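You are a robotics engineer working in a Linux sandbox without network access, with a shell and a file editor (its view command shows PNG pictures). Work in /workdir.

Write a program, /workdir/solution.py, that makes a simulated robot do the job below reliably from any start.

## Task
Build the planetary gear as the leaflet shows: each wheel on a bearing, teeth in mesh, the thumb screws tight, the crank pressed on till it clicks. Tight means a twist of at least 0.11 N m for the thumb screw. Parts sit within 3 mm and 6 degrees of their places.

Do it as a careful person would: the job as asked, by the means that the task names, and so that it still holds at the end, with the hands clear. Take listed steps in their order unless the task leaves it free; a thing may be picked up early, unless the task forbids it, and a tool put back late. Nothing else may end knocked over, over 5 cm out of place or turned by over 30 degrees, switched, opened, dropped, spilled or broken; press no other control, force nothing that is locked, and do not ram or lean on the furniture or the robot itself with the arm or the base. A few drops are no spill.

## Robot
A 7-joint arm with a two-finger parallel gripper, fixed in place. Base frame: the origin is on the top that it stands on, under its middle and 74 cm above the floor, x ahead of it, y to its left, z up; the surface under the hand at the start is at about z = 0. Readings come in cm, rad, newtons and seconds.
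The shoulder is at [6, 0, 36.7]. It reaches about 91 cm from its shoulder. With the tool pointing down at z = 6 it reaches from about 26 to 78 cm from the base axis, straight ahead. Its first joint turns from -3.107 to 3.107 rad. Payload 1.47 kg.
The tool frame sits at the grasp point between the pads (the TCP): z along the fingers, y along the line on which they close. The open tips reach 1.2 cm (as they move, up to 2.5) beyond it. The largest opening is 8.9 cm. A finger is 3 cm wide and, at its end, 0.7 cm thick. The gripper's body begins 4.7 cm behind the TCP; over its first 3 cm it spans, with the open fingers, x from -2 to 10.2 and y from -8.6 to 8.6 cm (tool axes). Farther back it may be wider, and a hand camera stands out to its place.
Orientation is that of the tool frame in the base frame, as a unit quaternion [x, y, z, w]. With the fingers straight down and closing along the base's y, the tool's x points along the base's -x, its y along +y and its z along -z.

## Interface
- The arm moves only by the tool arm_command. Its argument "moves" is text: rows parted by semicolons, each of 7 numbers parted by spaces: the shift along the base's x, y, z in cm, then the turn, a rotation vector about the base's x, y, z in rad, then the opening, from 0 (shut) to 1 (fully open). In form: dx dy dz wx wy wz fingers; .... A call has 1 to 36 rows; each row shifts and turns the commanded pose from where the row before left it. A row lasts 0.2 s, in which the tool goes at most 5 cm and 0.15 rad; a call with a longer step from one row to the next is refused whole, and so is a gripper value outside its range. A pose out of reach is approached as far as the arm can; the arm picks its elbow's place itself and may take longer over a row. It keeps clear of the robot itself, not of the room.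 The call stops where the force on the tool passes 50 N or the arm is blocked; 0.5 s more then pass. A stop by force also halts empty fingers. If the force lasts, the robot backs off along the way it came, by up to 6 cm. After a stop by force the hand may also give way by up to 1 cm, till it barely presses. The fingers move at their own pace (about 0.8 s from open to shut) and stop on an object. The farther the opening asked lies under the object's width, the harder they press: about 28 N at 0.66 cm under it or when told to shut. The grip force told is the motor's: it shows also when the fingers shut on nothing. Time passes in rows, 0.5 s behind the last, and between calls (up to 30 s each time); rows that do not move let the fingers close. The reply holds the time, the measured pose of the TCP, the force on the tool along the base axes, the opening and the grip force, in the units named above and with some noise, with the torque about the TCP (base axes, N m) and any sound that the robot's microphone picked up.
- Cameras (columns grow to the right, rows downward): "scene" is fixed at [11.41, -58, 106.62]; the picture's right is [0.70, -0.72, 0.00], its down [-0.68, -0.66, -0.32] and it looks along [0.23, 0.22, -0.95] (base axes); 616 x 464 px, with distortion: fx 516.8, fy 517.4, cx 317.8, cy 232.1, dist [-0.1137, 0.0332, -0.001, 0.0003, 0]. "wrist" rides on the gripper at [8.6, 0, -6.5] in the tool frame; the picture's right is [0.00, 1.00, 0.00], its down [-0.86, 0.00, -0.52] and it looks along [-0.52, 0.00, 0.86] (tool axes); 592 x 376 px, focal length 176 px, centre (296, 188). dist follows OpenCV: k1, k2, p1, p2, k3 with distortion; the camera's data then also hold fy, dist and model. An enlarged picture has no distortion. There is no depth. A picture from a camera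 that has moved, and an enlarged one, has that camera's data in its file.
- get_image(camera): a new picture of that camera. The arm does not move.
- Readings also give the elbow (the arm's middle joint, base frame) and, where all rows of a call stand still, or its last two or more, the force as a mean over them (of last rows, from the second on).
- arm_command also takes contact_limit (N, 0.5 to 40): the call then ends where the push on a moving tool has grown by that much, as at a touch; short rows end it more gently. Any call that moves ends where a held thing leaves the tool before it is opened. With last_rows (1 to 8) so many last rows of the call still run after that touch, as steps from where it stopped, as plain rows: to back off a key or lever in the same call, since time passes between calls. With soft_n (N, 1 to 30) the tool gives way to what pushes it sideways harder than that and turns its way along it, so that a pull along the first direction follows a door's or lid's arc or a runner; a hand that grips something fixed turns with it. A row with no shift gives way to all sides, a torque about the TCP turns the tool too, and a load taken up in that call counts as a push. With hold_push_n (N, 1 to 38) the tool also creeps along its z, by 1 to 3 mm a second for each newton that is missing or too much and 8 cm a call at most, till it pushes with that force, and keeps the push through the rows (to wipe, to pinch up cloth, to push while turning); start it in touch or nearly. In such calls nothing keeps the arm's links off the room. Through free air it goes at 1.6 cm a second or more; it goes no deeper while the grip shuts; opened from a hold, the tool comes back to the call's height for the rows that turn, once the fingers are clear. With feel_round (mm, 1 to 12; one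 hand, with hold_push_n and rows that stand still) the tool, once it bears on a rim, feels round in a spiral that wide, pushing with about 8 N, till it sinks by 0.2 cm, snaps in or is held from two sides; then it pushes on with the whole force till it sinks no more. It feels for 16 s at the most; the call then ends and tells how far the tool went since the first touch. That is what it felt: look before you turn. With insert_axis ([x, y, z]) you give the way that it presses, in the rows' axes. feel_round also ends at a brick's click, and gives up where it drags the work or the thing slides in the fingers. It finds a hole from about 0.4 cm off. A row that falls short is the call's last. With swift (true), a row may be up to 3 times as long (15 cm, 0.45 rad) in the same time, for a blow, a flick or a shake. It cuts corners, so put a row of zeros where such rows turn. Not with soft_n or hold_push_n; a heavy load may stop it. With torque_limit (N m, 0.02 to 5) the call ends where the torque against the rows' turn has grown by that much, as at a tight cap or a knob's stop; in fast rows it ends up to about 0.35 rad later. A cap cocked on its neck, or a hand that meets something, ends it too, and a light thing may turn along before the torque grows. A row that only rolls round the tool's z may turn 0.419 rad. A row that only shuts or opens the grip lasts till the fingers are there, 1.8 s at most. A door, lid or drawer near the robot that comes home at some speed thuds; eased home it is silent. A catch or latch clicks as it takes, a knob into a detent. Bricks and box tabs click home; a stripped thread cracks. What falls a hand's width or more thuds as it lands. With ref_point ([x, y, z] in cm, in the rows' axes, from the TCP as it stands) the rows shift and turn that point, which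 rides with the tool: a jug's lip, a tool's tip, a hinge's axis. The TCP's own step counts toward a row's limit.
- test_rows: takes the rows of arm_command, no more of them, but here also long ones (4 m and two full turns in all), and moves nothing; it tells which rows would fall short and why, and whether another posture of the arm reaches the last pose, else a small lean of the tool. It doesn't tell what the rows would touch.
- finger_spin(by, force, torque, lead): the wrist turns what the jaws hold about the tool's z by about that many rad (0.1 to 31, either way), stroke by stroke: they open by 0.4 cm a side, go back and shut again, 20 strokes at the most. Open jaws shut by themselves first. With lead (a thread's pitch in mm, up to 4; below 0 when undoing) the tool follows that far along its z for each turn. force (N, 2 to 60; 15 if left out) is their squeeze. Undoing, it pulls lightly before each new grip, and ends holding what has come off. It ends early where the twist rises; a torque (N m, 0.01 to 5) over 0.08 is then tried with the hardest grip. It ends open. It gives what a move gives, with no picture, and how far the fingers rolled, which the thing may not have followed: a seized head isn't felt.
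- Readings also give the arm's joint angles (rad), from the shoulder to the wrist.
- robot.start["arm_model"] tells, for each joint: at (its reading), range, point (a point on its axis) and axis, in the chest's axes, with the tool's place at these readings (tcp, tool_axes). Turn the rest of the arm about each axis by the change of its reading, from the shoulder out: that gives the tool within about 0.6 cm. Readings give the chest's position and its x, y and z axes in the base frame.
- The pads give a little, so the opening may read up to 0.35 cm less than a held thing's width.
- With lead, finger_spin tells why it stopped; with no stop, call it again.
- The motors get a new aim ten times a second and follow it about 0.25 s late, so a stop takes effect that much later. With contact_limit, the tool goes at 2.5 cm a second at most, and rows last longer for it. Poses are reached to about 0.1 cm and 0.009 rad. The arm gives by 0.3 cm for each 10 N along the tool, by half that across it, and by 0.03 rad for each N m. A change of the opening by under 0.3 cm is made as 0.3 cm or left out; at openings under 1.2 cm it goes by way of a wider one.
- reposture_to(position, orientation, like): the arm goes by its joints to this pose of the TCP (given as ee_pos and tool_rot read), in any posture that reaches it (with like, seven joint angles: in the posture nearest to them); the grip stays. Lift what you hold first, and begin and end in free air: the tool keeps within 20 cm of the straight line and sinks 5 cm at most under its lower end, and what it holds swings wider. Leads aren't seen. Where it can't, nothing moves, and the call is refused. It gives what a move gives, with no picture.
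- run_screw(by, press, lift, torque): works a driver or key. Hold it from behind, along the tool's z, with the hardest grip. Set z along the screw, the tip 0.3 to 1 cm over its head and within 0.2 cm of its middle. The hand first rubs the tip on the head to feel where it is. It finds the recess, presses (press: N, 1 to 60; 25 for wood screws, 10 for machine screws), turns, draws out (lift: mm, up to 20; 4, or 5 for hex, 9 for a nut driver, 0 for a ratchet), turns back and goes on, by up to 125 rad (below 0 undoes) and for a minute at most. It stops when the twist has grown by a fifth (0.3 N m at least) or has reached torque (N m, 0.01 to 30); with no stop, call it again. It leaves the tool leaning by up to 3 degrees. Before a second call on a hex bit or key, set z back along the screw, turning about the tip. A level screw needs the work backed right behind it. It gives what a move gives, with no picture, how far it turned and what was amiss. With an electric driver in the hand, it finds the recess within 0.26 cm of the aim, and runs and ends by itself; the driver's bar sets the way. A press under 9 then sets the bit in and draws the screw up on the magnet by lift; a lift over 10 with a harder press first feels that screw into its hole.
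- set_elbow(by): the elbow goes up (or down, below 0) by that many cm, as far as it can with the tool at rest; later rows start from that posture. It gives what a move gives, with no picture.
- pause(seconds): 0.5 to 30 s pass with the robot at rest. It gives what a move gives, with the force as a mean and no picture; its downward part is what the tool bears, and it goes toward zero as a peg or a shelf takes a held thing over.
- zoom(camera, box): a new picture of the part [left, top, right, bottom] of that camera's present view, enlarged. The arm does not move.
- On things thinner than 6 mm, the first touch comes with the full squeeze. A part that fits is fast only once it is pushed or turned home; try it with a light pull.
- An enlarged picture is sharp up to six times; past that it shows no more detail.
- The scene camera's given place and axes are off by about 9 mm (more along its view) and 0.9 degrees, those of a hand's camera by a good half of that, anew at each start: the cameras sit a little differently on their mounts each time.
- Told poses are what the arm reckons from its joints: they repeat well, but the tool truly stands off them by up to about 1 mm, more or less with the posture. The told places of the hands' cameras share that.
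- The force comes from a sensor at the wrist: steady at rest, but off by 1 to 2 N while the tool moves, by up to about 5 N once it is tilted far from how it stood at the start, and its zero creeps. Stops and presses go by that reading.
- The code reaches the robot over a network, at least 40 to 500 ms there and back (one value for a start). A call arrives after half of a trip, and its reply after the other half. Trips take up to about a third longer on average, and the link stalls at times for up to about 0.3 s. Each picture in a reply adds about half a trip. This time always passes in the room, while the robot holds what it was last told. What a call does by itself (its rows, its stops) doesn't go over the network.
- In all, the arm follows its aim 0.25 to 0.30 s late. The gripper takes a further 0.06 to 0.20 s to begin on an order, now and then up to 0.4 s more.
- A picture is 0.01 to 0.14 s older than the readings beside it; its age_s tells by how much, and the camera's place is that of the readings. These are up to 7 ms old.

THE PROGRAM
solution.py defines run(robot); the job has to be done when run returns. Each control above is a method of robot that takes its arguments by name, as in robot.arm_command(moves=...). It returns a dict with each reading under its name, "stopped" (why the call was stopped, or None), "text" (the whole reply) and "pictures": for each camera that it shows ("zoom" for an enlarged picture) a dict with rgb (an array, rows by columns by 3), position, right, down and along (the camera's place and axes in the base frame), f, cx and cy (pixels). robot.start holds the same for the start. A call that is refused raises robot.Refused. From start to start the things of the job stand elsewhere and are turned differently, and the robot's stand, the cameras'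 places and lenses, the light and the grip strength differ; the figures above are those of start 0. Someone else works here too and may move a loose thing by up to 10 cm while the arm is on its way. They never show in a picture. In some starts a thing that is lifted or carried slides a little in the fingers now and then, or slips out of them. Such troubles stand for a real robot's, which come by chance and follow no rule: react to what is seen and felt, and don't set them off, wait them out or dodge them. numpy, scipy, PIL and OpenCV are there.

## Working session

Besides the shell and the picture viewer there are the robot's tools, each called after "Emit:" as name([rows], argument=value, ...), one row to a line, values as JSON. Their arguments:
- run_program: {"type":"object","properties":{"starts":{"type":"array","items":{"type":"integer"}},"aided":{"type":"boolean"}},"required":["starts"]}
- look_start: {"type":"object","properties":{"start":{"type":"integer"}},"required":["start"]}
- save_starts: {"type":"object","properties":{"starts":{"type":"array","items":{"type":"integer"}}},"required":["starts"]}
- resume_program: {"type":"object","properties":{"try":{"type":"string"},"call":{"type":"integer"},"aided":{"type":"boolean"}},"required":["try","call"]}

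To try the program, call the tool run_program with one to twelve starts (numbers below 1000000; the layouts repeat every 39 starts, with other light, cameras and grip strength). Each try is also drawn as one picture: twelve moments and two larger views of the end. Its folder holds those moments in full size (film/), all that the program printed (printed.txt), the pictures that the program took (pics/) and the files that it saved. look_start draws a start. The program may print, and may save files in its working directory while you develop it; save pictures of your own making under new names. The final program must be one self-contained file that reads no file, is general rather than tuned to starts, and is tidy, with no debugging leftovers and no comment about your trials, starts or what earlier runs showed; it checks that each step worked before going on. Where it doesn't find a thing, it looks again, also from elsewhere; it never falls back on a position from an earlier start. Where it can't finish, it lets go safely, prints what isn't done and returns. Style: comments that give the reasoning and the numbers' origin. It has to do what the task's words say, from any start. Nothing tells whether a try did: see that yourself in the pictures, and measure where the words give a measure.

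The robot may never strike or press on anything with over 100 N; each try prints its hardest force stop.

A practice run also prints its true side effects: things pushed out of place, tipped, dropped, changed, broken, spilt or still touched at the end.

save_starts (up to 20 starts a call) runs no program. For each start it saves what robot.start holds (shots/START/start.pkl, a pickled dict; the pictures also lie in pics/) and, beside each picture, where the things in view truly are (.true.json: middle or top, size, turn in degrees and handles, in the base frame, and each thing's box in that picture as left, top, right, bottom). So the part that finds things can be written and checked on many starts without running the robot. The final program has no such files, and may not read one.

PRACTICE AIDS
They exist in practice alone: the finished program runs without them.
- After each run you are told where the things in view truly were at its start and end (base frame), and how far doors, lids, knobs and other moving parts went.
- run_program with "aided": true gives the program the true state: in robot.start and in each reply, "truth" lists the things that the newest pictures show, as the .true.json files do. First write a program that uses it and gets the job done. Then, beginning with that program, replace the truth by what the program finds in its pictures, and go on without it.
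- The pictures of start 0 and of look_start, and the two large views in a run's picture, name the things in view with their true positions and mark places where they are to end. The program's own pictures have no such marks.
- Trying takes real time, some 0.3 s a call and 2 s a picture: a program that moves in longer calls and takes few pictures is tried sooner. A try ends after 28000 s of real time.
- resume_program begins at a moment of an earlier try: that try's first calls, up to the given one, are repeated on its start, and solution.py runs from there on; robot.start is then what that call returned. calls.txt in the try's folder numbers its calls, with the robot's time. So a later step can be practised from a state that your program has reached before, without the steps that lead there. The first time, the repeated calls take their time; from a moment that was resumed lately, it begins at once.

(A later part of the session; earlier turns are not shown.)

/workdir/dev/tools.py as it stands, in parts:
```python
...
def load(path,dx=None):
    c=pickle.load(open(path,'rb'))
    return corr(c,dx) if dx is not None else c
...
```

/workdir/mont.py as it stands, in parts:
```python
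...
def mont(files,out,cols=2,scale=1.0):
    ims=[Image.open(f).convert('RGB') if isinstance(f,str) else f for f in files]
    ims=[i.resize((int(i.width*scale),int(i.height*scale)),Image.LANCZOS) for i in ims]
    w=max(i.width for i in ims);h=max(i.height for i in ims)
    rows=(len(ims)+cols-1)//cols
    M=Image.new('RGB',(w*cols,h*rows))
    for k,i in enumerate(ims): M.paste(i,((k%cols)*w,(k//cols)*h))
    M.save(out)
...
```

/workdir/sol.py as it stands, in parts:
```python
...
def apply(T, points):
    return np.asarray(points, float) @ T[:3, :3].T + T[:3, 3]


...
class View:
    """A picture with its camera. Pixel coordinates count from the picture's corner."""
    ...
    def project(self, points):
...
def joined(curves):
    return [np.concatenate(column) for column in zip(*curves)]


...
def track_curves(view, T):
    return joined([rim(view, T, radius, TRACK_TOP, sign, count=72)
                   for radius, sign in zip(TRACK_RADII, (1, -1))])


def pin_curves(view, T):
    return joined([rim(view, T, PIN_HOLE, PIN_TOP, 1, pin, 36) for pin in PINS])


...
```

```bash
cd /workdir && cat src/50_map.py src/60_job.py dev/hooks.py dev/e3.py
```

```text
# ---------------------------------------------------------------- what stands in the way

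STAND = block((-15, 15, -13.5, 23), 0, 10.5)   # the plate under the robot, in the base frame
POST = cylinder(5, 0, 90, (-10, 15))
COLUMN = cylinder(7.5, 0, 45, (6, 0))
LEAFLET_SLOPE, LEAFLET_TOP = 1.25, 25.0        # they lean back by about 45 degrees


class Heights:
    """The top of whatever stands on each square millimetre of the table.

    The hand comes from above, so a pose that is clear of this map can be reached and left
    straight up."""

    BOX, CELL = (-85, 60, -50, 60), 0.1
    AROUND = np.vstack([polar(1, angles(8)), np.zeros((1, 3))])

    def __init__(self, kit, leaflet_foot):
        """leaflet_foot(x) is the y in the kit frame at which the leaflets meet the table."""
        self.kit, self.to_kit = kit, inv(kit)
        x, y = (np.arange(a, b, self.CELL) for a, b in (self.BOX[:2], self.BOX[2:]))
        ramp = (y[:, None] - leaflet_foot(x)[None, :]) * LEAFLET_SLOPE
        self.grid = np.clip(ramp, 0, LEAFLET_TOP).astype(np.float32)
        self.add(np.eye(4), [STAND, POST, COLUMN])
        self.add(kit, [block(MAT, 0, MAT_TOP), block(RACK, 0, 1.15),
                       block(np.array([-1, 1, -1, 1]) * PLATE_HALF, 0, PLATE_TOP)]
                 + [cylinder(0.42, 0, PIN_TOP, pin) for pin in [*PINS, (0, 0)]]
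                 + [cylinder(0.6, 0, RACK_TOP, at) for at in RACK_SOCKETS]
                 + [cylinder(0.35, 0, 2.1, at) for at in BEARING_PEGS + SPACER_PEGS]
                 + [block((np.mean(TRACK_RADII) - 0.3, TRACK_RADII[1], -0.6, 0.6), 0, TRACK_TOP)
                    @ turn(a * Z)[:3, :3] for a in angles(36)])

    def cells(self, points):
        return (apply(self.to_kit, points)[..., :2] - self.BOX[::2]) / self.CELL

    def add(self, T, pieces):
        for piece in pieces:
            points = apply(T, piece)
            hull = cv2.convexHull(np.round(self.cells(points)).astype(np.int32))
            x0, y0 = np.maximum(hull.min((0, 1)), 0)
            x1, y1 = hull.max((0, 1)) + 1
            window = self.grid[y0:max(y1, 0), x0:max(x1, 0)]
            if window.size:
                layer = np.zeros_like(window)
                cv2.fillConvexPoly(layer, hull - (x0, y0), float((points[:, 2] - self.kit[2, 3]).max()))
                np.maximum(window, layer, out=window)

    def copy(self):
        other = object.__new__(Heights)
        other.__dict__.update(self.__dict__, grid=self.grid.copy())
        return other

    def gap(self, points, margin):
        """How far the points are above everything within `margin` sideways of them."""
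        cells = np.round(self.cells(points[:, None] + margin * self.AROUND)).astype(int)
        x, y = (np.clip(cells[..., i], 0, self.grid.shape[1 - i] - 1) for i in (0, 1))
        return (points[:, 2] - self.kit[2, 3] - self.grid[y, x].max(1)).min()

    def room(self, T, openings):
        """The widest of a few sideways margins that the fingers have at T; 0 if they have none."""
        fingers, body = (apply(T, np.vstack(p)) for p in zip(*(hand_points(round(o, 1)) for o in openings)))
        for margin in (1.0, 0.5, 0.25, 0.12):
            if self.gap(fingers, margin) > 0.02 and self.gap(body, 0.6 + margin) > 0.6 + margin:
                return margin
        return 0.0

    def lets_pass(self, T, opening, load):
        points = apply(T, np.vstack([*hand_points(round(opening, 1)), load]))
        return self.gap(points, 1.2) > 1.2


# ---------------------------------------------------------------- getting about and looking

class Workplace:
    """The arm at the table: knows the kit's frame and the obstacles, travels and takes views."""

    def __init__(self, robot):
        self.robot = robot
        self.arm = Arm(robot)
        self.kit = self.fixed = None
        self.things = []     # every loose thing seen, as Thing
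        self.built = []      # the parts in their places, as Thing
        self.held = None     # the part in the hand, as Thing with its pose in the tool frame

    def set_kit(self, kit, leaflet_foot=lambda x: np.full(len(x), 15.5)):
        self.kit = kit
        self.fixed = Heights(kit, leaflet_foot)

    def heights(self, without=None):
        heights = self.fixed.copy()
        for thing in self.things + self.built:
            if thing is not without:
                heights.add(thing.pose, thing.solid)
        return heights

    def posture(self, T, heights):
        """Joint angles for T with the forearm clear of the room, or None."""
        q = self.arm.kin.inverse(T)
        if q is None or heights.gap(self.arm.kin.link_points(q), 1.0) < 1.5:
            return None
        return q

    def travel(self, goal, without=None):
        """Up as far as the way needs, across as the joints would go, and down to the goal."""
        arm, heights = self.arm, self.heights(without)
        q = arm.kin.inverse(goal)
        if q is None:
            raise Trouble("a pose is out of reach")
        start, q0 = arm.pose, arm.joints
        load = np.zeros((0, 3))
        if self.held:
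            load = apply(self.held.pose, np.vstack(self.held.solid))[::7]
        shares = np.linspace(0, 1, 2 + int(max(norm(goal[:3, 3] - start[:3, 3]) / 4, abs(q - q0).max() / 0.13)))
        way = [arm.kin.forward(q0 + s * (q - q0))[0] for s in shares]
        first, last = way[0].copy(), way[-1].copy()
        for s, T in zip(shares, way):   # the joint model is 0.6 cm off: bend the way to its ends
            T[:3, 3] += (1 - s) * (start - first)[:3, 3] + s * (goal - last)[:3, 3]
            T[2, 3] = (1 - s) * start[2, 3] + s * goal[2, 3]
        way[0], way[-1] = start, goal
        for floor in np.arange(min(start[2, 3], goal[2, 3]), 45, 1.5):
            raised = [shift(0, 0, max(0, floor - T[2, 3])) @ T for T in way]
            if all(heights.lets_pass(T, arm.opening, load) for T in raised):
                break
        else:
            raise Trouble("no free way for the hand")
        stopped = arm.follow(raised if raised[0][2, 3] > start[2, 3] else raised[1:])
        if stopped:
            raise Trouble(f"the way was cut short: {stopped}")
        # Told poses repeat only in like postures, so a drifted elbow or wrist is set right.
        q = arm.kin.inverse(raised[-1])
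        astray = norm(arm.position - raised[-1][:3, 3]) > 0.5 or norm(rotvec(goal @ inv(arm.pose))) > 0.04
        if astray or (q is not None and abs(arm.joints - q).max() > 0.6):
            high = shift(0, 0, 6) @ raised[-1]
            q = arm.kin.inverse(high)
            if q is not None:
                arm.move(shift(0, 0, 6) @ arm.pose)
                arm.reposture(high, q)
        if norm(arm.position - goal[:3, 3]) > 0.25:
            arm.move(goal)

    def viewpoint(self, eye, points, rolls=None):
        """A tool pose that has the camera at `eye` and the points in sight above the fingers."""
        arm, heights = self.arm, self.heights()
        bearing = heading(eye - arm.kin.shoulder)
        now = -wrap(heading(arm.pose[:3, 1]) + PI / 2 - bearing)   # about the last joint's angle
        if rolls is None:
            rolls = np.r_[now, np.arange(-2.75, 2.8, 0.25)]
        options = [(abs(roll - now) + max(0, abs(roll) - 2) + 6 * abs(lean), roll, lean)
                   for roll in rolls for lean in (0, 0.25, -0.25, 0.5)]
        for _, roll, lean in sorted(options):
            T = turn(bearing * Z) @ turn(-lean * Y) @ turn((PI - roll) * Z) @ DOWN
            T[:3, 3] = eye - T[:3, :3] @ CAMERA[:3, 3]
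            view = arm.camera(T)
            pixels = view.project(points)
            if (view.holds(pixels, 6).all() and pixels[:, 1].max() < view.centre[1] + 25
                    and heights.lets_pass(T, arm.opening, np.zeros((0, 3)))
                    and self.posture(T, heights) is not None):
                return T
        return None

    def view_from(self, eyes, points, rolls=None):
        """Goes to the first of the eyes that will do; tells whether one did."""
        for eye in eyes:
            T = self.viewpoint(eye, points, rolls)
            if T is not None:
                self.travel(T)
                return True
        return False

    def find_kit(self):
        """The scene camera tells roughly where the kit is; the hand camera confirms it."""
        picture = self.robot.start["pictures"]["scene"]
        for attempt in range(3):
            for _, frame in rough_kit_frames(View(picture))[:attempt + 1]:
                self.set_kit(frame)
                if self.centre_on_base():
                    return
            self.arm.move(shift(0, 0, 40 - self.arm.position[2]) @ self.arm.pose)
            picture = self.robot.get_image(camera="scene")["pictures"]["scene"]
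        raise Trouble("the base plate was not found")

    def centre_on_base(self):
        around = apply(self.kit, polar(11, angles(12), TRACK_TOP))
        if not self.view_from([apply(self.kit, (x, -3, 30)) for x in (6, 0, -6)], around):
            return False
        view, cell, box = self.arm.look(around), 0.1, (-12, 12, -12, 12)
        light, _ = view.from_above(view.light, self.kit, box, TRACK_TOP, cell)
        off = abs(norm(plane_grid((-7.5, 7.55, -7.5, 7.55), 0, cell), axis=-1) - np.mean(TRACK_RADII))
        track, beside = off < 0.3, (off > 0.4) & (off < 0.8)
        score = cv2.filter2D(light, -1, (track / track.sum() - beside / beside.sum()).astype(np.float32))
        row, column = np.unravel_index(score.argmax(), score.shape)
        frame = self.kit @ shift(box[0] + column * cell, box[2] + row * cell, 0)
        x, share = fit_edges([view], [view.light], track_curves, lambda x: level(frame, x), np.zeros(4),
                             np.array([1, 1, 1, 0.01]), (8, 5, 3, 2), 0.03)
        if share > 0.5:
            self.set_kit(frame @ shift(x[0], x[1], 0))
        return share > 0.5

    def calibrate(self):
        """Fits the camera's seat on the hand, and the kit's pose, to views of the base plate.

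        Views with the wrist rolled fix the seat sideways, leaning ones fix it along the fingers."""
        arm, views, biases = self.arm, [], []
        centre = apply(self.kit, (0, 0, 4.0))
        bearing = heading(centre - arm.kin.shoulder)
        around = apply(self.kit, np.vstack([polar(7.4, angles(12), TRACK_TOP), PINS + PIN_TOP * Z]))
        for roll, lean, distance in ((0, 0.45, 10), (0, -0.3, 12), (1.1, 0, 9), (2.2, 0, 10),
                                     (-1.1, 0, 9), (-2.2, 0, 10)):
            T = shift(centre) @ turn((bearing + PI - roll) * Z) @ DOWN @ turn(lean * Y) @ shift(-2, 0, -distance)
            self.travel(T)
            arm.rest()
            views.append(arm.look(around))
            tool, told = views[-1].told @ inv(CAMERA), told_pose(arm.reply)
            biases.append(np.r_[tool[:3, 3] - told[:3, 3], rotvec(tool @ inv(told))])
        arm.bias = np.mean(biases, 0)
        arm.mount, kit, share = fit_camera(views, self.kit)
        if share < 0.5:
            raise Trouble("the hand camera could not be calibrated on the base plate")
        grey = np.median(np.vstack([v.picture["rgb"][::4, ::4].reshape(-1, 3) for v in views]), 0)
        arm.gains = grey.mean() / grey   # mat and plate fill these pictures, and both are grey
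        self.set_kit(kit)


    def survey_views(self, boxes):
        """For each box of the kit frame, four enlarged pictures from one place above it."""
        for box in boxes:
            corners = apply(self.kit, block(box, 0, 3))
            x, y = np.mean(box[:2]), np.mean(box[2:])
            eyes = [apply(self.kit, (x + dx, y, z)) for z in (31, 37) for dx in (5, -5, 9)]
            if self.view_from(eyes, corners):
                pixels = self.arm.camera().project(corners)
                low, high = pixels.min(0), pixels.max(0)
                full = self.arm.camera().size
                size = full * ((high - low + 4) / 2 / full).max()
                low = np.clip((low + high) / 2 - size + 1, 0, full - 2 * size + 2)
                yield box, [self.arm.zoom(np.r_[low + (size - 2) * k, low + (size - 2) * k + size])
                            for k in np.ndindex(2, 2)]


# ---- development only
import pickle, time, sys, os
from PIL import Image
np.set_printoptions(suppress=True,precision=3,linewidth=170)
class Spy:
    def __init__(s,robot): s._r=robot; s.start=robot.start; s.Refused=robot.Refused; s.n=0; s.truth=robot.start.get('truth'); s.log=open('log.txt','w')
    def __getattr__(s,k):
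        f=getattr(s._r,k)
        def g(**a):
            s.n+=1; r=f(**a)
            if r.get('truth'): s.truth=r['truth']
            if 'ee_pos' in r:
                m=a.get('moves',''); tail=r['text'].split(']]')[-1].strip().replace('\n',' | ')
                s.log.write(f"{s.n} {k} {m.count(';')+1} {dict((i,j) for i,j in a.items() if i not in('moves','like','position','orientation'))} t{r['t']} {r['ee_pos']} F{r['contact_force']} T{r['wrist_torque']} o{r['opening']} g{r['gripper_force']} q{r['joint angles']} {tail} {r.get('sound','')}\n")
            else: s.log.write(f"{s.n} {k} {a}\n")
            s.log.flush(); return r
        return g
def dump(name,obj): pickle.dump(obj,open(name+'.pkl','wb'))
def vdump(v): return dict(picture=v.picture,mount=np.r_[(inv(v.told)@v.camera)[:3,3],rotvec(inv(v.told)@v.camera)],gains=v.gains)
def run(robot):
    t0=time.time(); truth=robot.start['truth']; robot=Spy(robot); w=Workplace(robot); arm=w.arm
    w.find_kit(); print('kit',w.kit[:3,3],time.time()-t0)
    w.calibrate(); print('cal',arm.mount,arm.bias,arm.gains,w.kit[:3,3],np.degrees(rotvec(w.kit)[2]),time.time()-t0)
    b=[t for t in truth if t['name']=='skate bearing']; print('bearings',apply(inv(w.kit),[t['centre'] for t in b]).mean(0))
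    S=[(box,[vdump(v) for v in views]) for box,views in w.survey_views([(-37,-9,-25,20),(-14,14,-25,20),(9,42,-25,20)])]
    print('survey',len(S),time.time()-t0)
    C=[]
    sc=View(robot.start['pictures']['scene']); g,_=sc.from_above(colourfulness(sc.rgb,'crank'),w.kit,TABLE,1.5,0.2); g=cv2.GaussianBlur(g,(0,0),5); r,c=np.unravel_index(g.argmax(),g.shape)
    items=[t for t in truth if t['name']=='thumb screw' or (t['tilt']>3 and t['name']!='skate bearing') or t['name'] in('sun gear','carrier bridge')]+[dict(name='crank',centre=apply(w.kit,(TABLE[0]+c*.2,TABLE[2]+r*.2,1.6)),size=[11,0,0])]+[[t for t in truth if t['name']=='brass spacer'][0]]
    items.sort(key=lambda t:apply(inv(w.kit),t['centre'])[0],reverse=True)
    for t in items:
        c=np.array(t['centre']); r=max(t['size'])/2+0.8; pts=c+np.vstack([polar(r,angles(8)),[[0,0,t['size'][2]/2]]]); h=19 if t['name']=='sun gear' else 15.5
        try:
            if not w.view_from([c+[0,0,h],c+[0,0,h+4],c+[0,0,h+8]],pts): print('no view',t); continue
            V=[arm.look(pts)]; e=V[0].eye; P=arm.pose
            if w.view_from([e+7*P[:3,0],e+7*P[:3,1],e-7*P[:3,1],e+7*P[:3,0]+5*Z],pts): V.append(arm.look(pts))
            C.append((t,[vdump(v) for v in V]))
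        except Trouble as e: print(e)
    dump('data',dict(kit=w.kit,survey=S,close=C,truth=truth,start={k:v for k,v in robot.start.items()})); print('done',time.time()-t0)
```

View /workdir/start0/pics/000_scene.png

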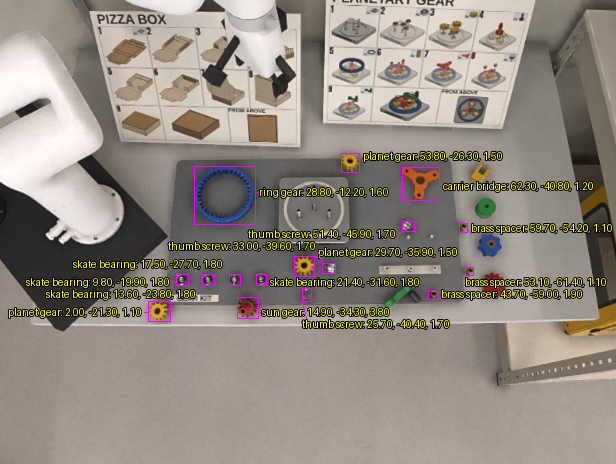

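```bash
cd /workdir && cat dev/tools.py mont.py && ls runs/005_start1 runs/005_start1/pics runs/004_start0 && cat runs/005_start1/printed.txt && cat runs/005_start1/log.txt | cut -c1-220 | head -60
```

```text
import numpy as np, cv2, pickle, json
from PIL import Image
from scipy.spatial.transform import Rotation as Rot
def proj(c,P):
    d=np.asarray(P,float)-np.array(c['position']); z=d@np.array(c['along'])
    x=d@np.array(c['right'])/z; y=d@np.array(c['down'])/z
    if 'dist' in c:
        k1,k2,p1,p2,k3=c['dist']; r2=x*x+y*y; k=1+k1*r2+k2*r2*r2+k3*r2**3
        x,y=x*k+2*p1*x*y+p2*(r2+2*x*x), y*k+p1*(r2+2*y*y)+2*p2*x*y
    return np.stack([c['cx']+c['f']*x,c['cy']+c.get('fy',c['f'])*y],-1)
def back(c,uv,z):
    uv=np.asarray(uv,float); d=np.array(c['along'])+((uv[...,0]-c['cx'])/c['f'])[...,None]*np.array(c['right'])+((uv[...,1]-c['cy'])/c['f'])[...,None]*np.array(c['down'])
    p=np.array(c['position']); return p+d*((z-p[2])/d[...,2])[...,None]
def rect(c,o,yaw,z,ur,vr,res):
    u,v=np.meshgrid(np.arange(ur[0],ur[1],res),np.arange(vr[1],vr[0],-res))
    P=np.stack([o[0]+u*np.cos(yaw)-v*np.sin(yaw),o[1]+u*np.sin(yaw)+v*np.cos(yaw),z+0*u],-1)
    m=proj(c,P).astype(np.float32)-0.5
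    return cv2.remap(c['rgb'],m[...,0],m[...,1],cv2.INTER_CUBIC)
def truth(s): return json.load(open(f'/workdir/shots/{s}/pics/000_scene.true.json'))['things']
def matframe(s):
    b=[t for t in truth(s) if t['name']=='skate bearing']
    return np.mean([t['centre'] for t in b],0)[:2],np.radians(b[0]['yaw'])
from scipy.optimize import least_squares
def rot(v): return cv2.Rodrigues(np.asarray(v,float))[0]
def load(path,dx=None):
    c=pickle.load(open(path,'rb'))
    return corr(c,dx) if dx is not None else c
def corr(c,dx):
    c=dict(c); A=np.stack([c['right'],c['down'],c['along']],1)
    c['position']=np.array(c['position'])+A@dx[:3]; A=A@rot(dx[3:6]); c['right'],c['down'],c['along']=A.T
    return c
def circ(c,r,n=90):
    a=np.arange(n)*2*np.pi/n; return np.array(c)+r*np.stack([np.cos(a),np.sin(a),0*a],1)
def edges(img,uv,n,reach,pol):
    s=np.arange(-reach-1.5,reach+1.6,0.5); m=(uv[:,None]+s[None,:,None]*n[:,None]-0.5).astype(np.float32)
    p=cv2.remap(img,m[...,0],m[...,1],cv2.INTER_LINEAR,borderMode=cv2.BORDER_REPLICATE)
    g=p[:,4:]-p[:,:-4]; s=s[2:-2]; g=g*pol if pol else abs(g)
    i=np.argmax(g[:,1:-1]*np.exp(-0.5*(s[1:-1]/reach)**2),1)+1; k=np.arange(len(i))
    a,b,c=g[k,i-1],g[k,i],g[k,i+1]; d=np.clip(0.5*(a-c)/np.minimum(a-2*b+c,-1e-6),-1,1)
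    return s[i]+0.5*d,b
def normals(uv):
    t=np.roll(uv,-1,0)-np.roll(uv,1,0); n=np.stack([t[:,1],-t[:,0]],1); n/=np.linalg.norm(n,axis=1)[:,None]
    return n*np.sign(np.sum(n*(uv-uv.mean(0))))
def gray(c): return cv2.GaussianBlur(c['rgb'].astype(np.float32).mean(2),(0,0),0.7)
def draw(c,curves,s=2):
    im=cv2.resize(c['rgb'],None,fx=s,fy=s,interpolation=cv2.INTER_CUBIC)
    for P in curves:
        for u in proj(c,P)*s-0.5: cv2.circle(im,(int(round(u[0])),int(round(u[1]))),0,(255,0,255),-1)
    return im
import sys
from PIL import Image
def mont(files,out,cols=2,scale=1.0):
    ims=[Image.open(f).convert('RGB') if isinstance(f,str) else f for f in files]
    ims=[i.resize((int(i.width*scale),int(i.height*scale)),Image.LANCZOS) for i in ims]
    w=max(i.width for i in ims);h=max(i.height for i in ims)
    rows=(len(ims)+cols-1)//cols
    M=Image.new('RGB',(w*cols,h*rows))
    for k,i in enumerate(ims): M.paste(i,((k%cols)*w,(k//cols)*h))
    M.save(out)
if __name__=='__main__':
    mont(sys.argv[4:],sys.argv[1],int(sys.argv[2]),float(sys.argv[3]))
runs/004_start0:
bear0.pkl
bear0.png
bear1.pkl
bear1.png
cal0.pkl
cal0.png
cal1.pkl
cal1.png
cal2.pkl
cal2.png
cal3.pkl
cal3.png
cal4.pkl
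cal4.png
cal5.pkl
cal5.png
cal6.pkl
cal6.png
cal7.pkl
cal7.png
calls.txt
carr0.pkl
carr0.png
carr1.pkl
carr1.png
crank0.pkl
crank0.png
crank1.pkl
crank1.png
film
film.png
pics
pin0_0.pkl
pin0_0.png
pin0_1.pkl
pin0_1.png
pin0_2.pkl
pin0_2.png
pin1_0.pkl
pin1_0.png
pin1_1.pkl
pin1_1.png
pin1_2.pkl
pin1_2.png
pin3_0.pkl
pin3_0.png
pin3_1.pkl
pin3_1.png
pin3_2.pkl
pin3_2.png
plan0.pkl
plan0.png
plan1.pkl
plan1.png
printed.txt
rack0.pkl
rack0.png
rack1.pkl
rack1.png
ring0.pkl
ring0.png
ring1.pkl
ring1.png
scr0.pkl
scr0.png
scr1.pkl
scr1.png
scrb0.pkl
scrb0.png
scrb1.pkl
scrb1.png
solution.py
spac1.pkl
spac1.png
sun0.pkl
sun0.png
sun1.pkl
sun1.png

runs/005_start1:
calls.txt
data.pkl
film
film.png
log.txt
pics
printed.txt
solution.py

runs/005_start1/pics:
000_scene.json
000_scene.png
000_wrist.json
000_wrist.png
002_zoom.json
002_zoom.png
006_zoom.json
006_zoom.png
010_zoom.json
010_zoom.png
013_zoom.json
013_zoom.png
017_zoom.json
017_zoom.png
021_zoom.json
021_zoom.png
025_zoom.json
025_zoom.png
028_zoom.json
028_zoom.png
029_zoom.json
029_zoom.png
030_zoom.json
030_zoom.png
031_zoom.json
031_zoom.png
034_zoom.json
034_zoom.png
036_zoom.json
036_zoom.png
038_zoom.json
038_zoom.png
041_zoom.json
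041_zoom.png
043_zoom.json
043_zoom.png
046_zoom.json
046_zoom.png
048_zoom.json
048_zoom.png
051_zoom.json
051_zoom.png
053_zoom.json
053_zoom.png
056_zoom.json
056_zoom.png
058_zoom.json
058_zoom.png
060_zoom.json
060_zoom.png
063_zoom.json
063_zoom.png
065_zoom.json
065_zoom.png
068_zoom.json
068_zoom.png
070_zoom.json
070_zoom.png
073_zoom.json
073_zoom.png
077_zoom.json
077_zoom.png
kit [ 39.466 -28.569   0.   ] 5.55180549621582
cal [-0.029  0.066 -0.076  0.004 -0.014  0.018] [-0.07  -0.053 -0.011  0.002 -0.    -0.001] [0.928 0.988 1.1  ] [ 39.65  -28.793  -0.108] -46.49599238269959 41.358540058135986
bearings [-18.781 -15.367   1.908]
survey 1 50.61800193786621
done 118.9366762638092
1 arm_command 11 {} t4.0 [45.04, -27.62, 23.6] F[0.0, -0.1, -0.2] T[0.02, -0.01, 0.0] o8.88 g0.0 q[-1.079, 0.161, 0.476, 2.145, -0.099, 0.857, 1.492]  
2 zoom {'camera': 'wrist', 'box': [198, 17, 464, 186]}
3 arm_command 12 {} t8.1 [34.78, -24.55, 12.09] F[0.1, 0.1, -0.3] T[0.01, 0.0, -0.02] o8.88 g0.1 q[-0.267, 0.199, -0.525, 2.889, -0.335, -0.389, 0.29]  
4 arm_command 2 {} t9.3 [34.79, -24.54, 12.07] F[0.3, 0.3, 0.0] T[0.0, 0.04, -0.04] o8.88 g0.0 q[-0.271, 0.199, -0.524, 2.889, -0.337, -0.389, 0.29]  
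5 zoom {'camera': 'wrist', 'box': [180, 83, 412, 230]}
6 arm_command 12 {} t13.1 [40.7, -29.68, 16.09] F[-0.5, -0.3, 0.3] T[0.02, -0.08, -0.02] o8.88 g0.0 q[-0.52, 0.419, -0.204, 1.972, 0.093, 1.061, -0.072]  
7 arm_command 2 {} t14.3 [40.68, -29.68, 16.08] F[-0.4, -0.2, 0.1] T[0.02, -0.06, -0.01] o8.88 g0.1 q[-0.52, 0.419, -0.204, 1.972, 0.093, 1.061, -0.072]  
8 zoom {'camera': 'wrist', 'box': [199, 69, 393, 192]}
9 arm_command 10 {} t17.6 [39.93, -26.62, 12.97] F[-0.2, 0.0, -0.1] T[0.02, -0.03, 0.0] o8.88 g0.0 q[-0.286, 0.265, -0.365, 2.384, 0.188, 0.522, 1.007]  
10 arm_command 2 {} t18.8 [39.94, -26.62, 12.96] F[0.0, -0.1, -0.1] T[0.02, 0.0, 0.0] o8.88 g0.0 q[-0.288, 0.265, -0.363, 2.384, 0.188, 0.522, 1.004]  
11 zoom {'camera': 'wrist', 'box': [176, 67, 414, 219]}
12 arm_command 10 {} t22.1 [41.4, -28.12, 13.93] F[-0.2, -0.2, -0.1] T[0.04, -0.02, 0.0] o8.88 g0.1 q[-0.138, 0.311, -0.517, 2.311, 0.269, 0.569, 2.049]  
13 arm_command 2 {} t23.4 [41.42, -28.1, 13.93] F[-0.1, 0.1, 0.0] T[0.0, -0.01, 0.01] o8.88 g0.1 q[-0.14, 0.311, -0.517, 2.311, 0.269, 0.569, 2.047]  
14 zoom {'camera': 'wrist', 'box': [183, 69, 412, 214]}
15 arm_command 25 {} t29.7 [37.67, -29.27, 12.9] F[-0.1, 0.0, -0.1] T[0.02, -0.01, 0.01] o8.88 g0.1 q[-0.702, 0.244, -0.042, 2.398, 0.016, 0.496, -1.152]  
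16 arm_command 2 {} t30.9 [37.67, -29.28, 12.9] F[-0.1, 0.1, -0.2] T[0.0, -0.01, 0.01] o8.88 g0.2 q[-0.7, 0.244, -0.044, 2.396, 0.017, 0.496, -1.148]  
17 zoom {'camera': 'wrist', 'box': [177, 70, 413, 220]}
18 arm_command 9 {} t34.1 [39.26, -30.56, 13.98] F[-0.2, 0.0, 0.1] T[0.01, -0.02, 0.01] o8.88 g0.1 q[-0.862, 0.269, 0.117, 2.314, -0.065, 0.56, -2.19]  
19 arm_command 2 {} t35.3 [39.25, -30.57, 13.98] F[-0.2, 0.1, 0.1] T[-0.01, -0.03, 0.01] o8.88 g0.1 q[-0.862, 0.269, 0.117, 2.314, -0.065, 0.559, -2.189]  
20 zoom {'camera': 'wrist', 'box': [184, 70, 409, 212]}
21 arm_command 17 {} t40.4 [37.93, -30.97, 30.55] F[-0.5, -0.1, -0.2] T[0.03, -0.06, 0.0] o8.88 g0.1 q[-0.719, -0.058, -0.052, 2.171, 0.0, 1.028, -0.002]  
22 zoom {'camera': 'wrist', 'box': [149, 25, 299, 121]}
23 zoom {'camera': 'wrist', 'box': [149, 119, 299, 214]}
24 zoom {'camera': 'wrist', 'box': [297, 25, 448, 121]}
25 zoom {'camera': 'wrist', 'box': [297, 119, 448, 214]}
26 arm_command 9 {} t45.8 [51.9, -50.96, 9.68] F[-0.4, 0.1, 0.3] T[-0.01, -0.06, 0.0] o8.88 g0.0 q[-0.827, 1.051, -0.014, 1.103, 0.007, 0.984, -0.073]  
27 zoom {'camera': 'wrist', 'box': [247, 50, 346, 112]}
28 arm_command 2 {} t48.3 [47.13, -55.82, 9.67] F[-0.3, -0.1, 0.2] T[0.02, -0.04, 0.01] o8.88 g0.0 q[-0.927, 1.096, -0.017, 1.019, 0.019, 1.03, -0.175]  
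29 zoom {'camera': 'wrist', 'box': [159, 51, 257, 113]}
30 arm_command 2 {} t50.0 [51.82, -50.99, 9.8] F[-0.7, 0.1, -0.3] T[-0.02, -0.09, 0.01] o8.88 g0.0 q[-0.826, 1.045, -0.019, 1.11, 0.014, 0.983, -0.075]  
31 zoom {'camera': 'wrist', 'box': [246, 50, 345, 112]}
32 arm_command 2 {} t51.9 [47.12, -55.88, 9.83] F[-0.3, 0.1, -0.2] T[0.0, -0.03, 0.01] o8.88 g0.0 q[-0.927, 1.093, -0.021, 1.019, 0.024, 1.03, -0.18]  
33 zoom {'camera': 'wrist', 'box': [160, 52, 259, 114]}
34 arm_command 6 {} t55.2 [39.57, -53.9, 8.71] F[-0.1, 0.0, 0.1] T[0.02, -0.01, 0.0] o8.88 g0.0 q[-1.0, 0.761, -0.014, 1.768, 0.044, 0.363, -0.276]  
35 zoom {'camera': 'wrist', 'box': [159, 44, 414, 206]}
36 arm_command 6 {} t57.8 [43.47, -56.95, 12.32] F[-0.2, -0.2, 0.0] T[0.03, -0.03, 0.01] o8.88 g0.0 q[-0.967, 0.986, -0.035, 1.141, 0.026, 1.011, -0.222]  
37 zoom {'camera': 'wrist', 'box': [202, 87, 394, 209]}
38 arm_command 8 {} t60.7 [57.71, -29.58, 10.87] F[-0.4, -0.2, -0.5] T[0.02, -0.02, 0.01] o8.88 g0.1 q[-0.531, 0.709, 0.016, 1.689, -0.021, 0.744, 0.269]  
39 zoom {'camera': 'wrist', 'box': [244, 47, 349, 114]}
40 arm_command 4 {} t62.9 [62.8, -34.22, 10.91] F[-0.2, 0.1, -0.2] T[-0.01, -0.02, 0.01] o8.88 g0.0 q[-0.55, 0.934, 0.012, 1.281, -0.014, 0.929, 0.237]  
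41 zoom {'camera': 'wrist', 'box': [251, 133, 350, 196]}
42 arm_command 7 {} t65.9 [45.79, -38.5, 8.35] F[0.0, -0.1, 0.3] T[0.05, 0.0, 0.0] o8.88 g0.0 q[-0.768, 0.583, 0.0, 2.128, 0.0, 0.18, 0.003]  
43 zoom {'camera': 'wrist', 'box': [200, 67, 398, 192]}
44 arm_command 5 {} t68.2 [49.23, -41.85, 12.03] F[-0.2, 0.0, -0.1] T[0.02, -0.01, 0.0] o8.88 g0.0 q[-0.766, 0.703, -0.002, 1.658, 0.002, 0.778, 0.002]  
45 zoom {'camera': 'wrist', 'box': [224, 103, 374, 198]}
46 arm_command 5 {} t70.5 [46.9, -21.99, 10.83] F[-0.3, -0.3, 0.0] T[0.06, -0.04, 0.01] o8.88 g0.0 q[-0.541, 0.379, 0.045, 2.271, -0.045, 0.49, 0.312]  
47 zoom {'camera': 'wrist', 'box': [245, 47, 350, 114]}
48 arm_command 3 {} t72.5 [51.89, -26.81, 10.92] F[0.0, -0.3, -0.5] T[0.06, 0.03, 0.01] o8.88 g0.0 q[-0.564, 0.539, 0.037, 1.99, -0.037, 0.614, 0.269]  
49 zoom {'camera': 'wrist', 'box': [250, 133, 348, 195]}
50 arm_command 9 {} t75.6 [19.34, -36.71, 10.76] F[-0.3, -0.2, -0.4] T[0.03, -0.04, 0.02] o8.88 g0.0 q[-1.105, 0.215, -0.108, 2.541, 0.063, 0.386, -0.497]  
51 zoom {'camera': 'wrist', 'box': [244, 45, 350, 113]}
52 arm_command 2 {} t78.1 [24.45, -41.54, 10.86] F[-0.2, -0.1, 0.0] T[0.02, -0.02, 0.01] o8.88 g0.1 q[-1.096, 0.358, -0.054, 2.304, 0.038, 0.482, -0.408]  
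53 zoom {'camera': 'wrist', 'box': [250, 134, 349, 196]}
54 arm_command 4 {} t81.0 [17.03, -31.93, 16.7] F[-0.2, 0.0, -0.1] T[0.01, -0.02, 0.01] o8.88 g0.1 q[-1.126, -0.126, -0.115, 2.71, -0.03, 0.555, -0.445]  
55 zoom {'camera': 'wrist', 'box': [212, 21, 382, 130]}
56 arm_command 2 {} t83.5 [21.97, -36.77, 16.77] F[-0.3, -0.2, -0.2] T[0.04, -0.03, 0.01] o8.88 g0.1 q[-1.077, 0.059, -0.082, 2.494, 0.003, 0.585, -0.387]  
57 zoom {'camera': 'wrist', 'box': [240, 113, 356, 187]}
58 arm_command 18 {} t88.5 [-2.99, -27.44, 10.3] F[-0.2, -0.3, 0.1] T[0.08, -0.01, 0.02] o8.88 g0.1 q[-1.429, -0.012, -0.464, 2.89, -0.016, 0.265, -2.665]  
59 zoom {'camera': 'wrist', 'box': [223, 32, 370, 125]}
60 arm_command 36 {} t97.2 [12.14, -22.26, 9.25] F[-0.3, 0.1, -0.2] T[0.0, -0.04, 0.01] o8.88 g0.1 q[-1.152, -0.019, -0.169, 2.902, 0.087, 0.475, 1.965]  
```

```bash
cd /workdir && cat runs/005_start1/pics/006_zoom.json | head -30; cat > dev/off.py <<'E'
import sys, json, pickle, glob, time
sys.path.insert(0,'/workdir')
from sol import *
from PIL import Image
from mont import mont
np.set_printoptions(suppress=True,precision=3,linewidth=170)
def loadpic(path):
    d=json.load(open(path+'.json')); d['rgb']=np.array(Image.open(path+'.png').convert('RGB')); return d
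def vload(d): return View(d['picture'],d['mount'],d['gains'])
def overlay(view,pts,s=2,col=(255,0,255),im=None):
    if im is None: im=cv2.resize(view.picture['rgb'],None,fx=s,fy=s,interpolation=cv2.INTER_CUBIC)
    for u in view.project(pts)*s-0.5: cv2.circle(im,(int(round(u[0])),int(round(u[1]))),1,col,-1)
    return im
E
python3 - <<'E'
import sys; sys.path.insert(0,'/workdir/dev')
from off import *
D=pickle.load(open('runs/005_start1/data.pkl','rb'))
views=[View(loadpic(f'runs/005_start1/pics/{n:03d}_zoom'),D['survey'][0][1][0]['mount']) for n in (6,10,13,17,21,25)]
ims=[]
for v in views:
    p=joined([track_curves(v,D['kit']),pin_curves(v,D['kit'])])[0]
    ims.append(Image.fromarray(overlay(v,apply(D['kit'],p),1)))
mont(ims,'v/a.png',3)
E
```

```text
{"position": [38.46, -27.89, 21.6], "right": [-0.653, -0.7574, -0.0052], "down": [-0.7542, 0.6495, 0.0972], "along": [-0.0703, 0.0674, -0.9953], "f": 449.4, "cx": 296.0, "cy": 268.4, "age_s": 0.079}
```

View /workdir/v/a.png

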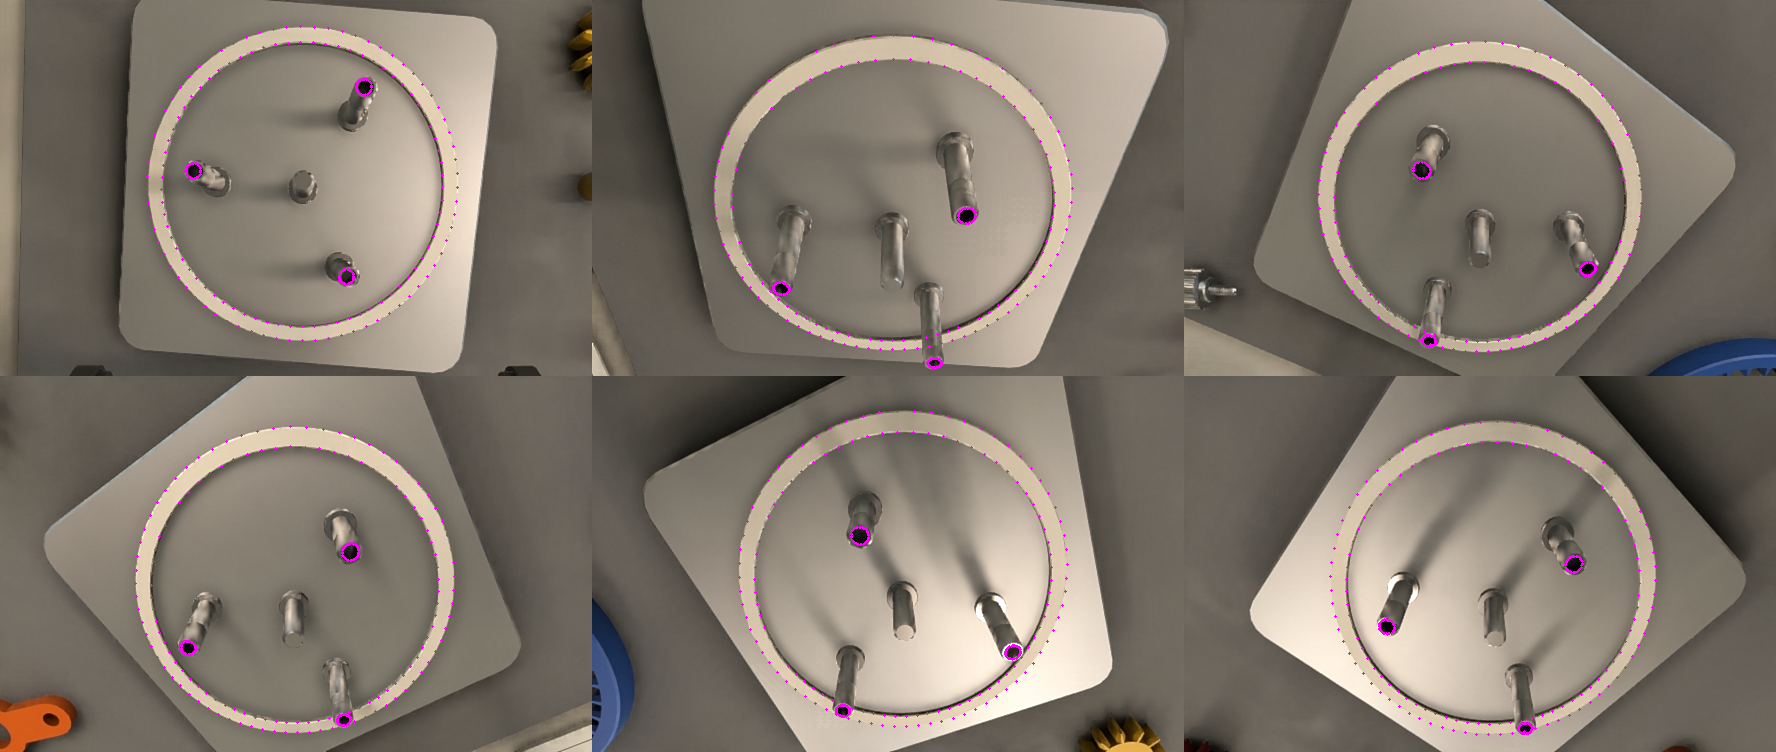

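```bash
cd /workdir && python3 - <<'E'
import sys; sys.path.insert(0,'/workdir/dev')
from off import *
ims=[]
for r in ('005_start1','005_start19'):
    D=pickle.load(open(f'runs/{r}/data.pkl','rb'))
    for t,V in D['close']:
        print(r,t['name'],len(V),t.get('centre'),t.get('tilt'),t.get('size'))
        if t['name'] in('sun gear','crank'):
            ims+=[Image.fromarray(v['picture']['rgb']) for v in V]
ims+=[Image.open(f'runs/004_start0/{n}.png') for n in ('sun0','sun1','crank0','crank1')]
mont(ims,'v/a.png',3)
E
```

```text
005_start1 brass spacer 2 [58.0, -57.0, 0.6] 90 [1.3, 1.3, 2.2]
005_start1 brass spacer 2 [58.0, -57.0, 0.6] 90 [1.3, 1.3, 2.2]
005_start1 crank 2 [ 44.678 -58.35    1.492] None [11, 0, 0]
005_start1 thumb screw 2 [63.8, -35.6, 1.7] 90 [1.9, 1.9, 2.5]
005_start1 carrier bridge 2 [50.5, -43.3, 1.2] 0 [8.2, 7.4, 0.8]
005_start1 thumb screw 2 [53.0, -28.1, 1.7] 90 [1.9, 1.9, 2.5]
005_start1 thumb screw 2 [25.5, -42.8, 1.7] 90 [1.9, 1.9, 2.5]
005_start1 sun gear 2 [23.1, -38.0, 4.1] 0 [4.2, 4.2, 6.6]
005_start1 planet gear 2 [3.0, -21.4, 1.2] 15 [4.2, 4.2, 1.4]
005_start19 thumb screw 2 [59.2, -52.1, 1.7] 90 [1.9, 1.9, 2.5]
005_start19 thumb screw 2 [53.5, -57.4, 1.7] 90 [1.9, 1.9, 2.5]
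005_start19 carrier bridge 2 [55.4, -41.7, 1.2] 0 [8.2, 7.4, 0.8]
005_start19 sun gear 2 [39.6, -52.8, 4.1] 0 [4.2, 4.2, 6.6]
005_start19 crank 2 [ 37.932 -46.452   1.532] None [11, 0, 0]
005_start19 thumb screw 2 [40.0, -43.3, 1.7] 90 [1.9, 1.9, 2.5]
005_start19 brass spacer 2 [50.3, -18.4, 0.6] 90 [1.3, 1.3, 2.2]
005_start19 brass spacer 2 [50.3, -18.4, 0.6] 90 [1.3, 1.3, 2.2]
005_start19 planet gear 2 [14.9, -33.7, 1.2] 16 [4.2, 4.2, 1.4]
```

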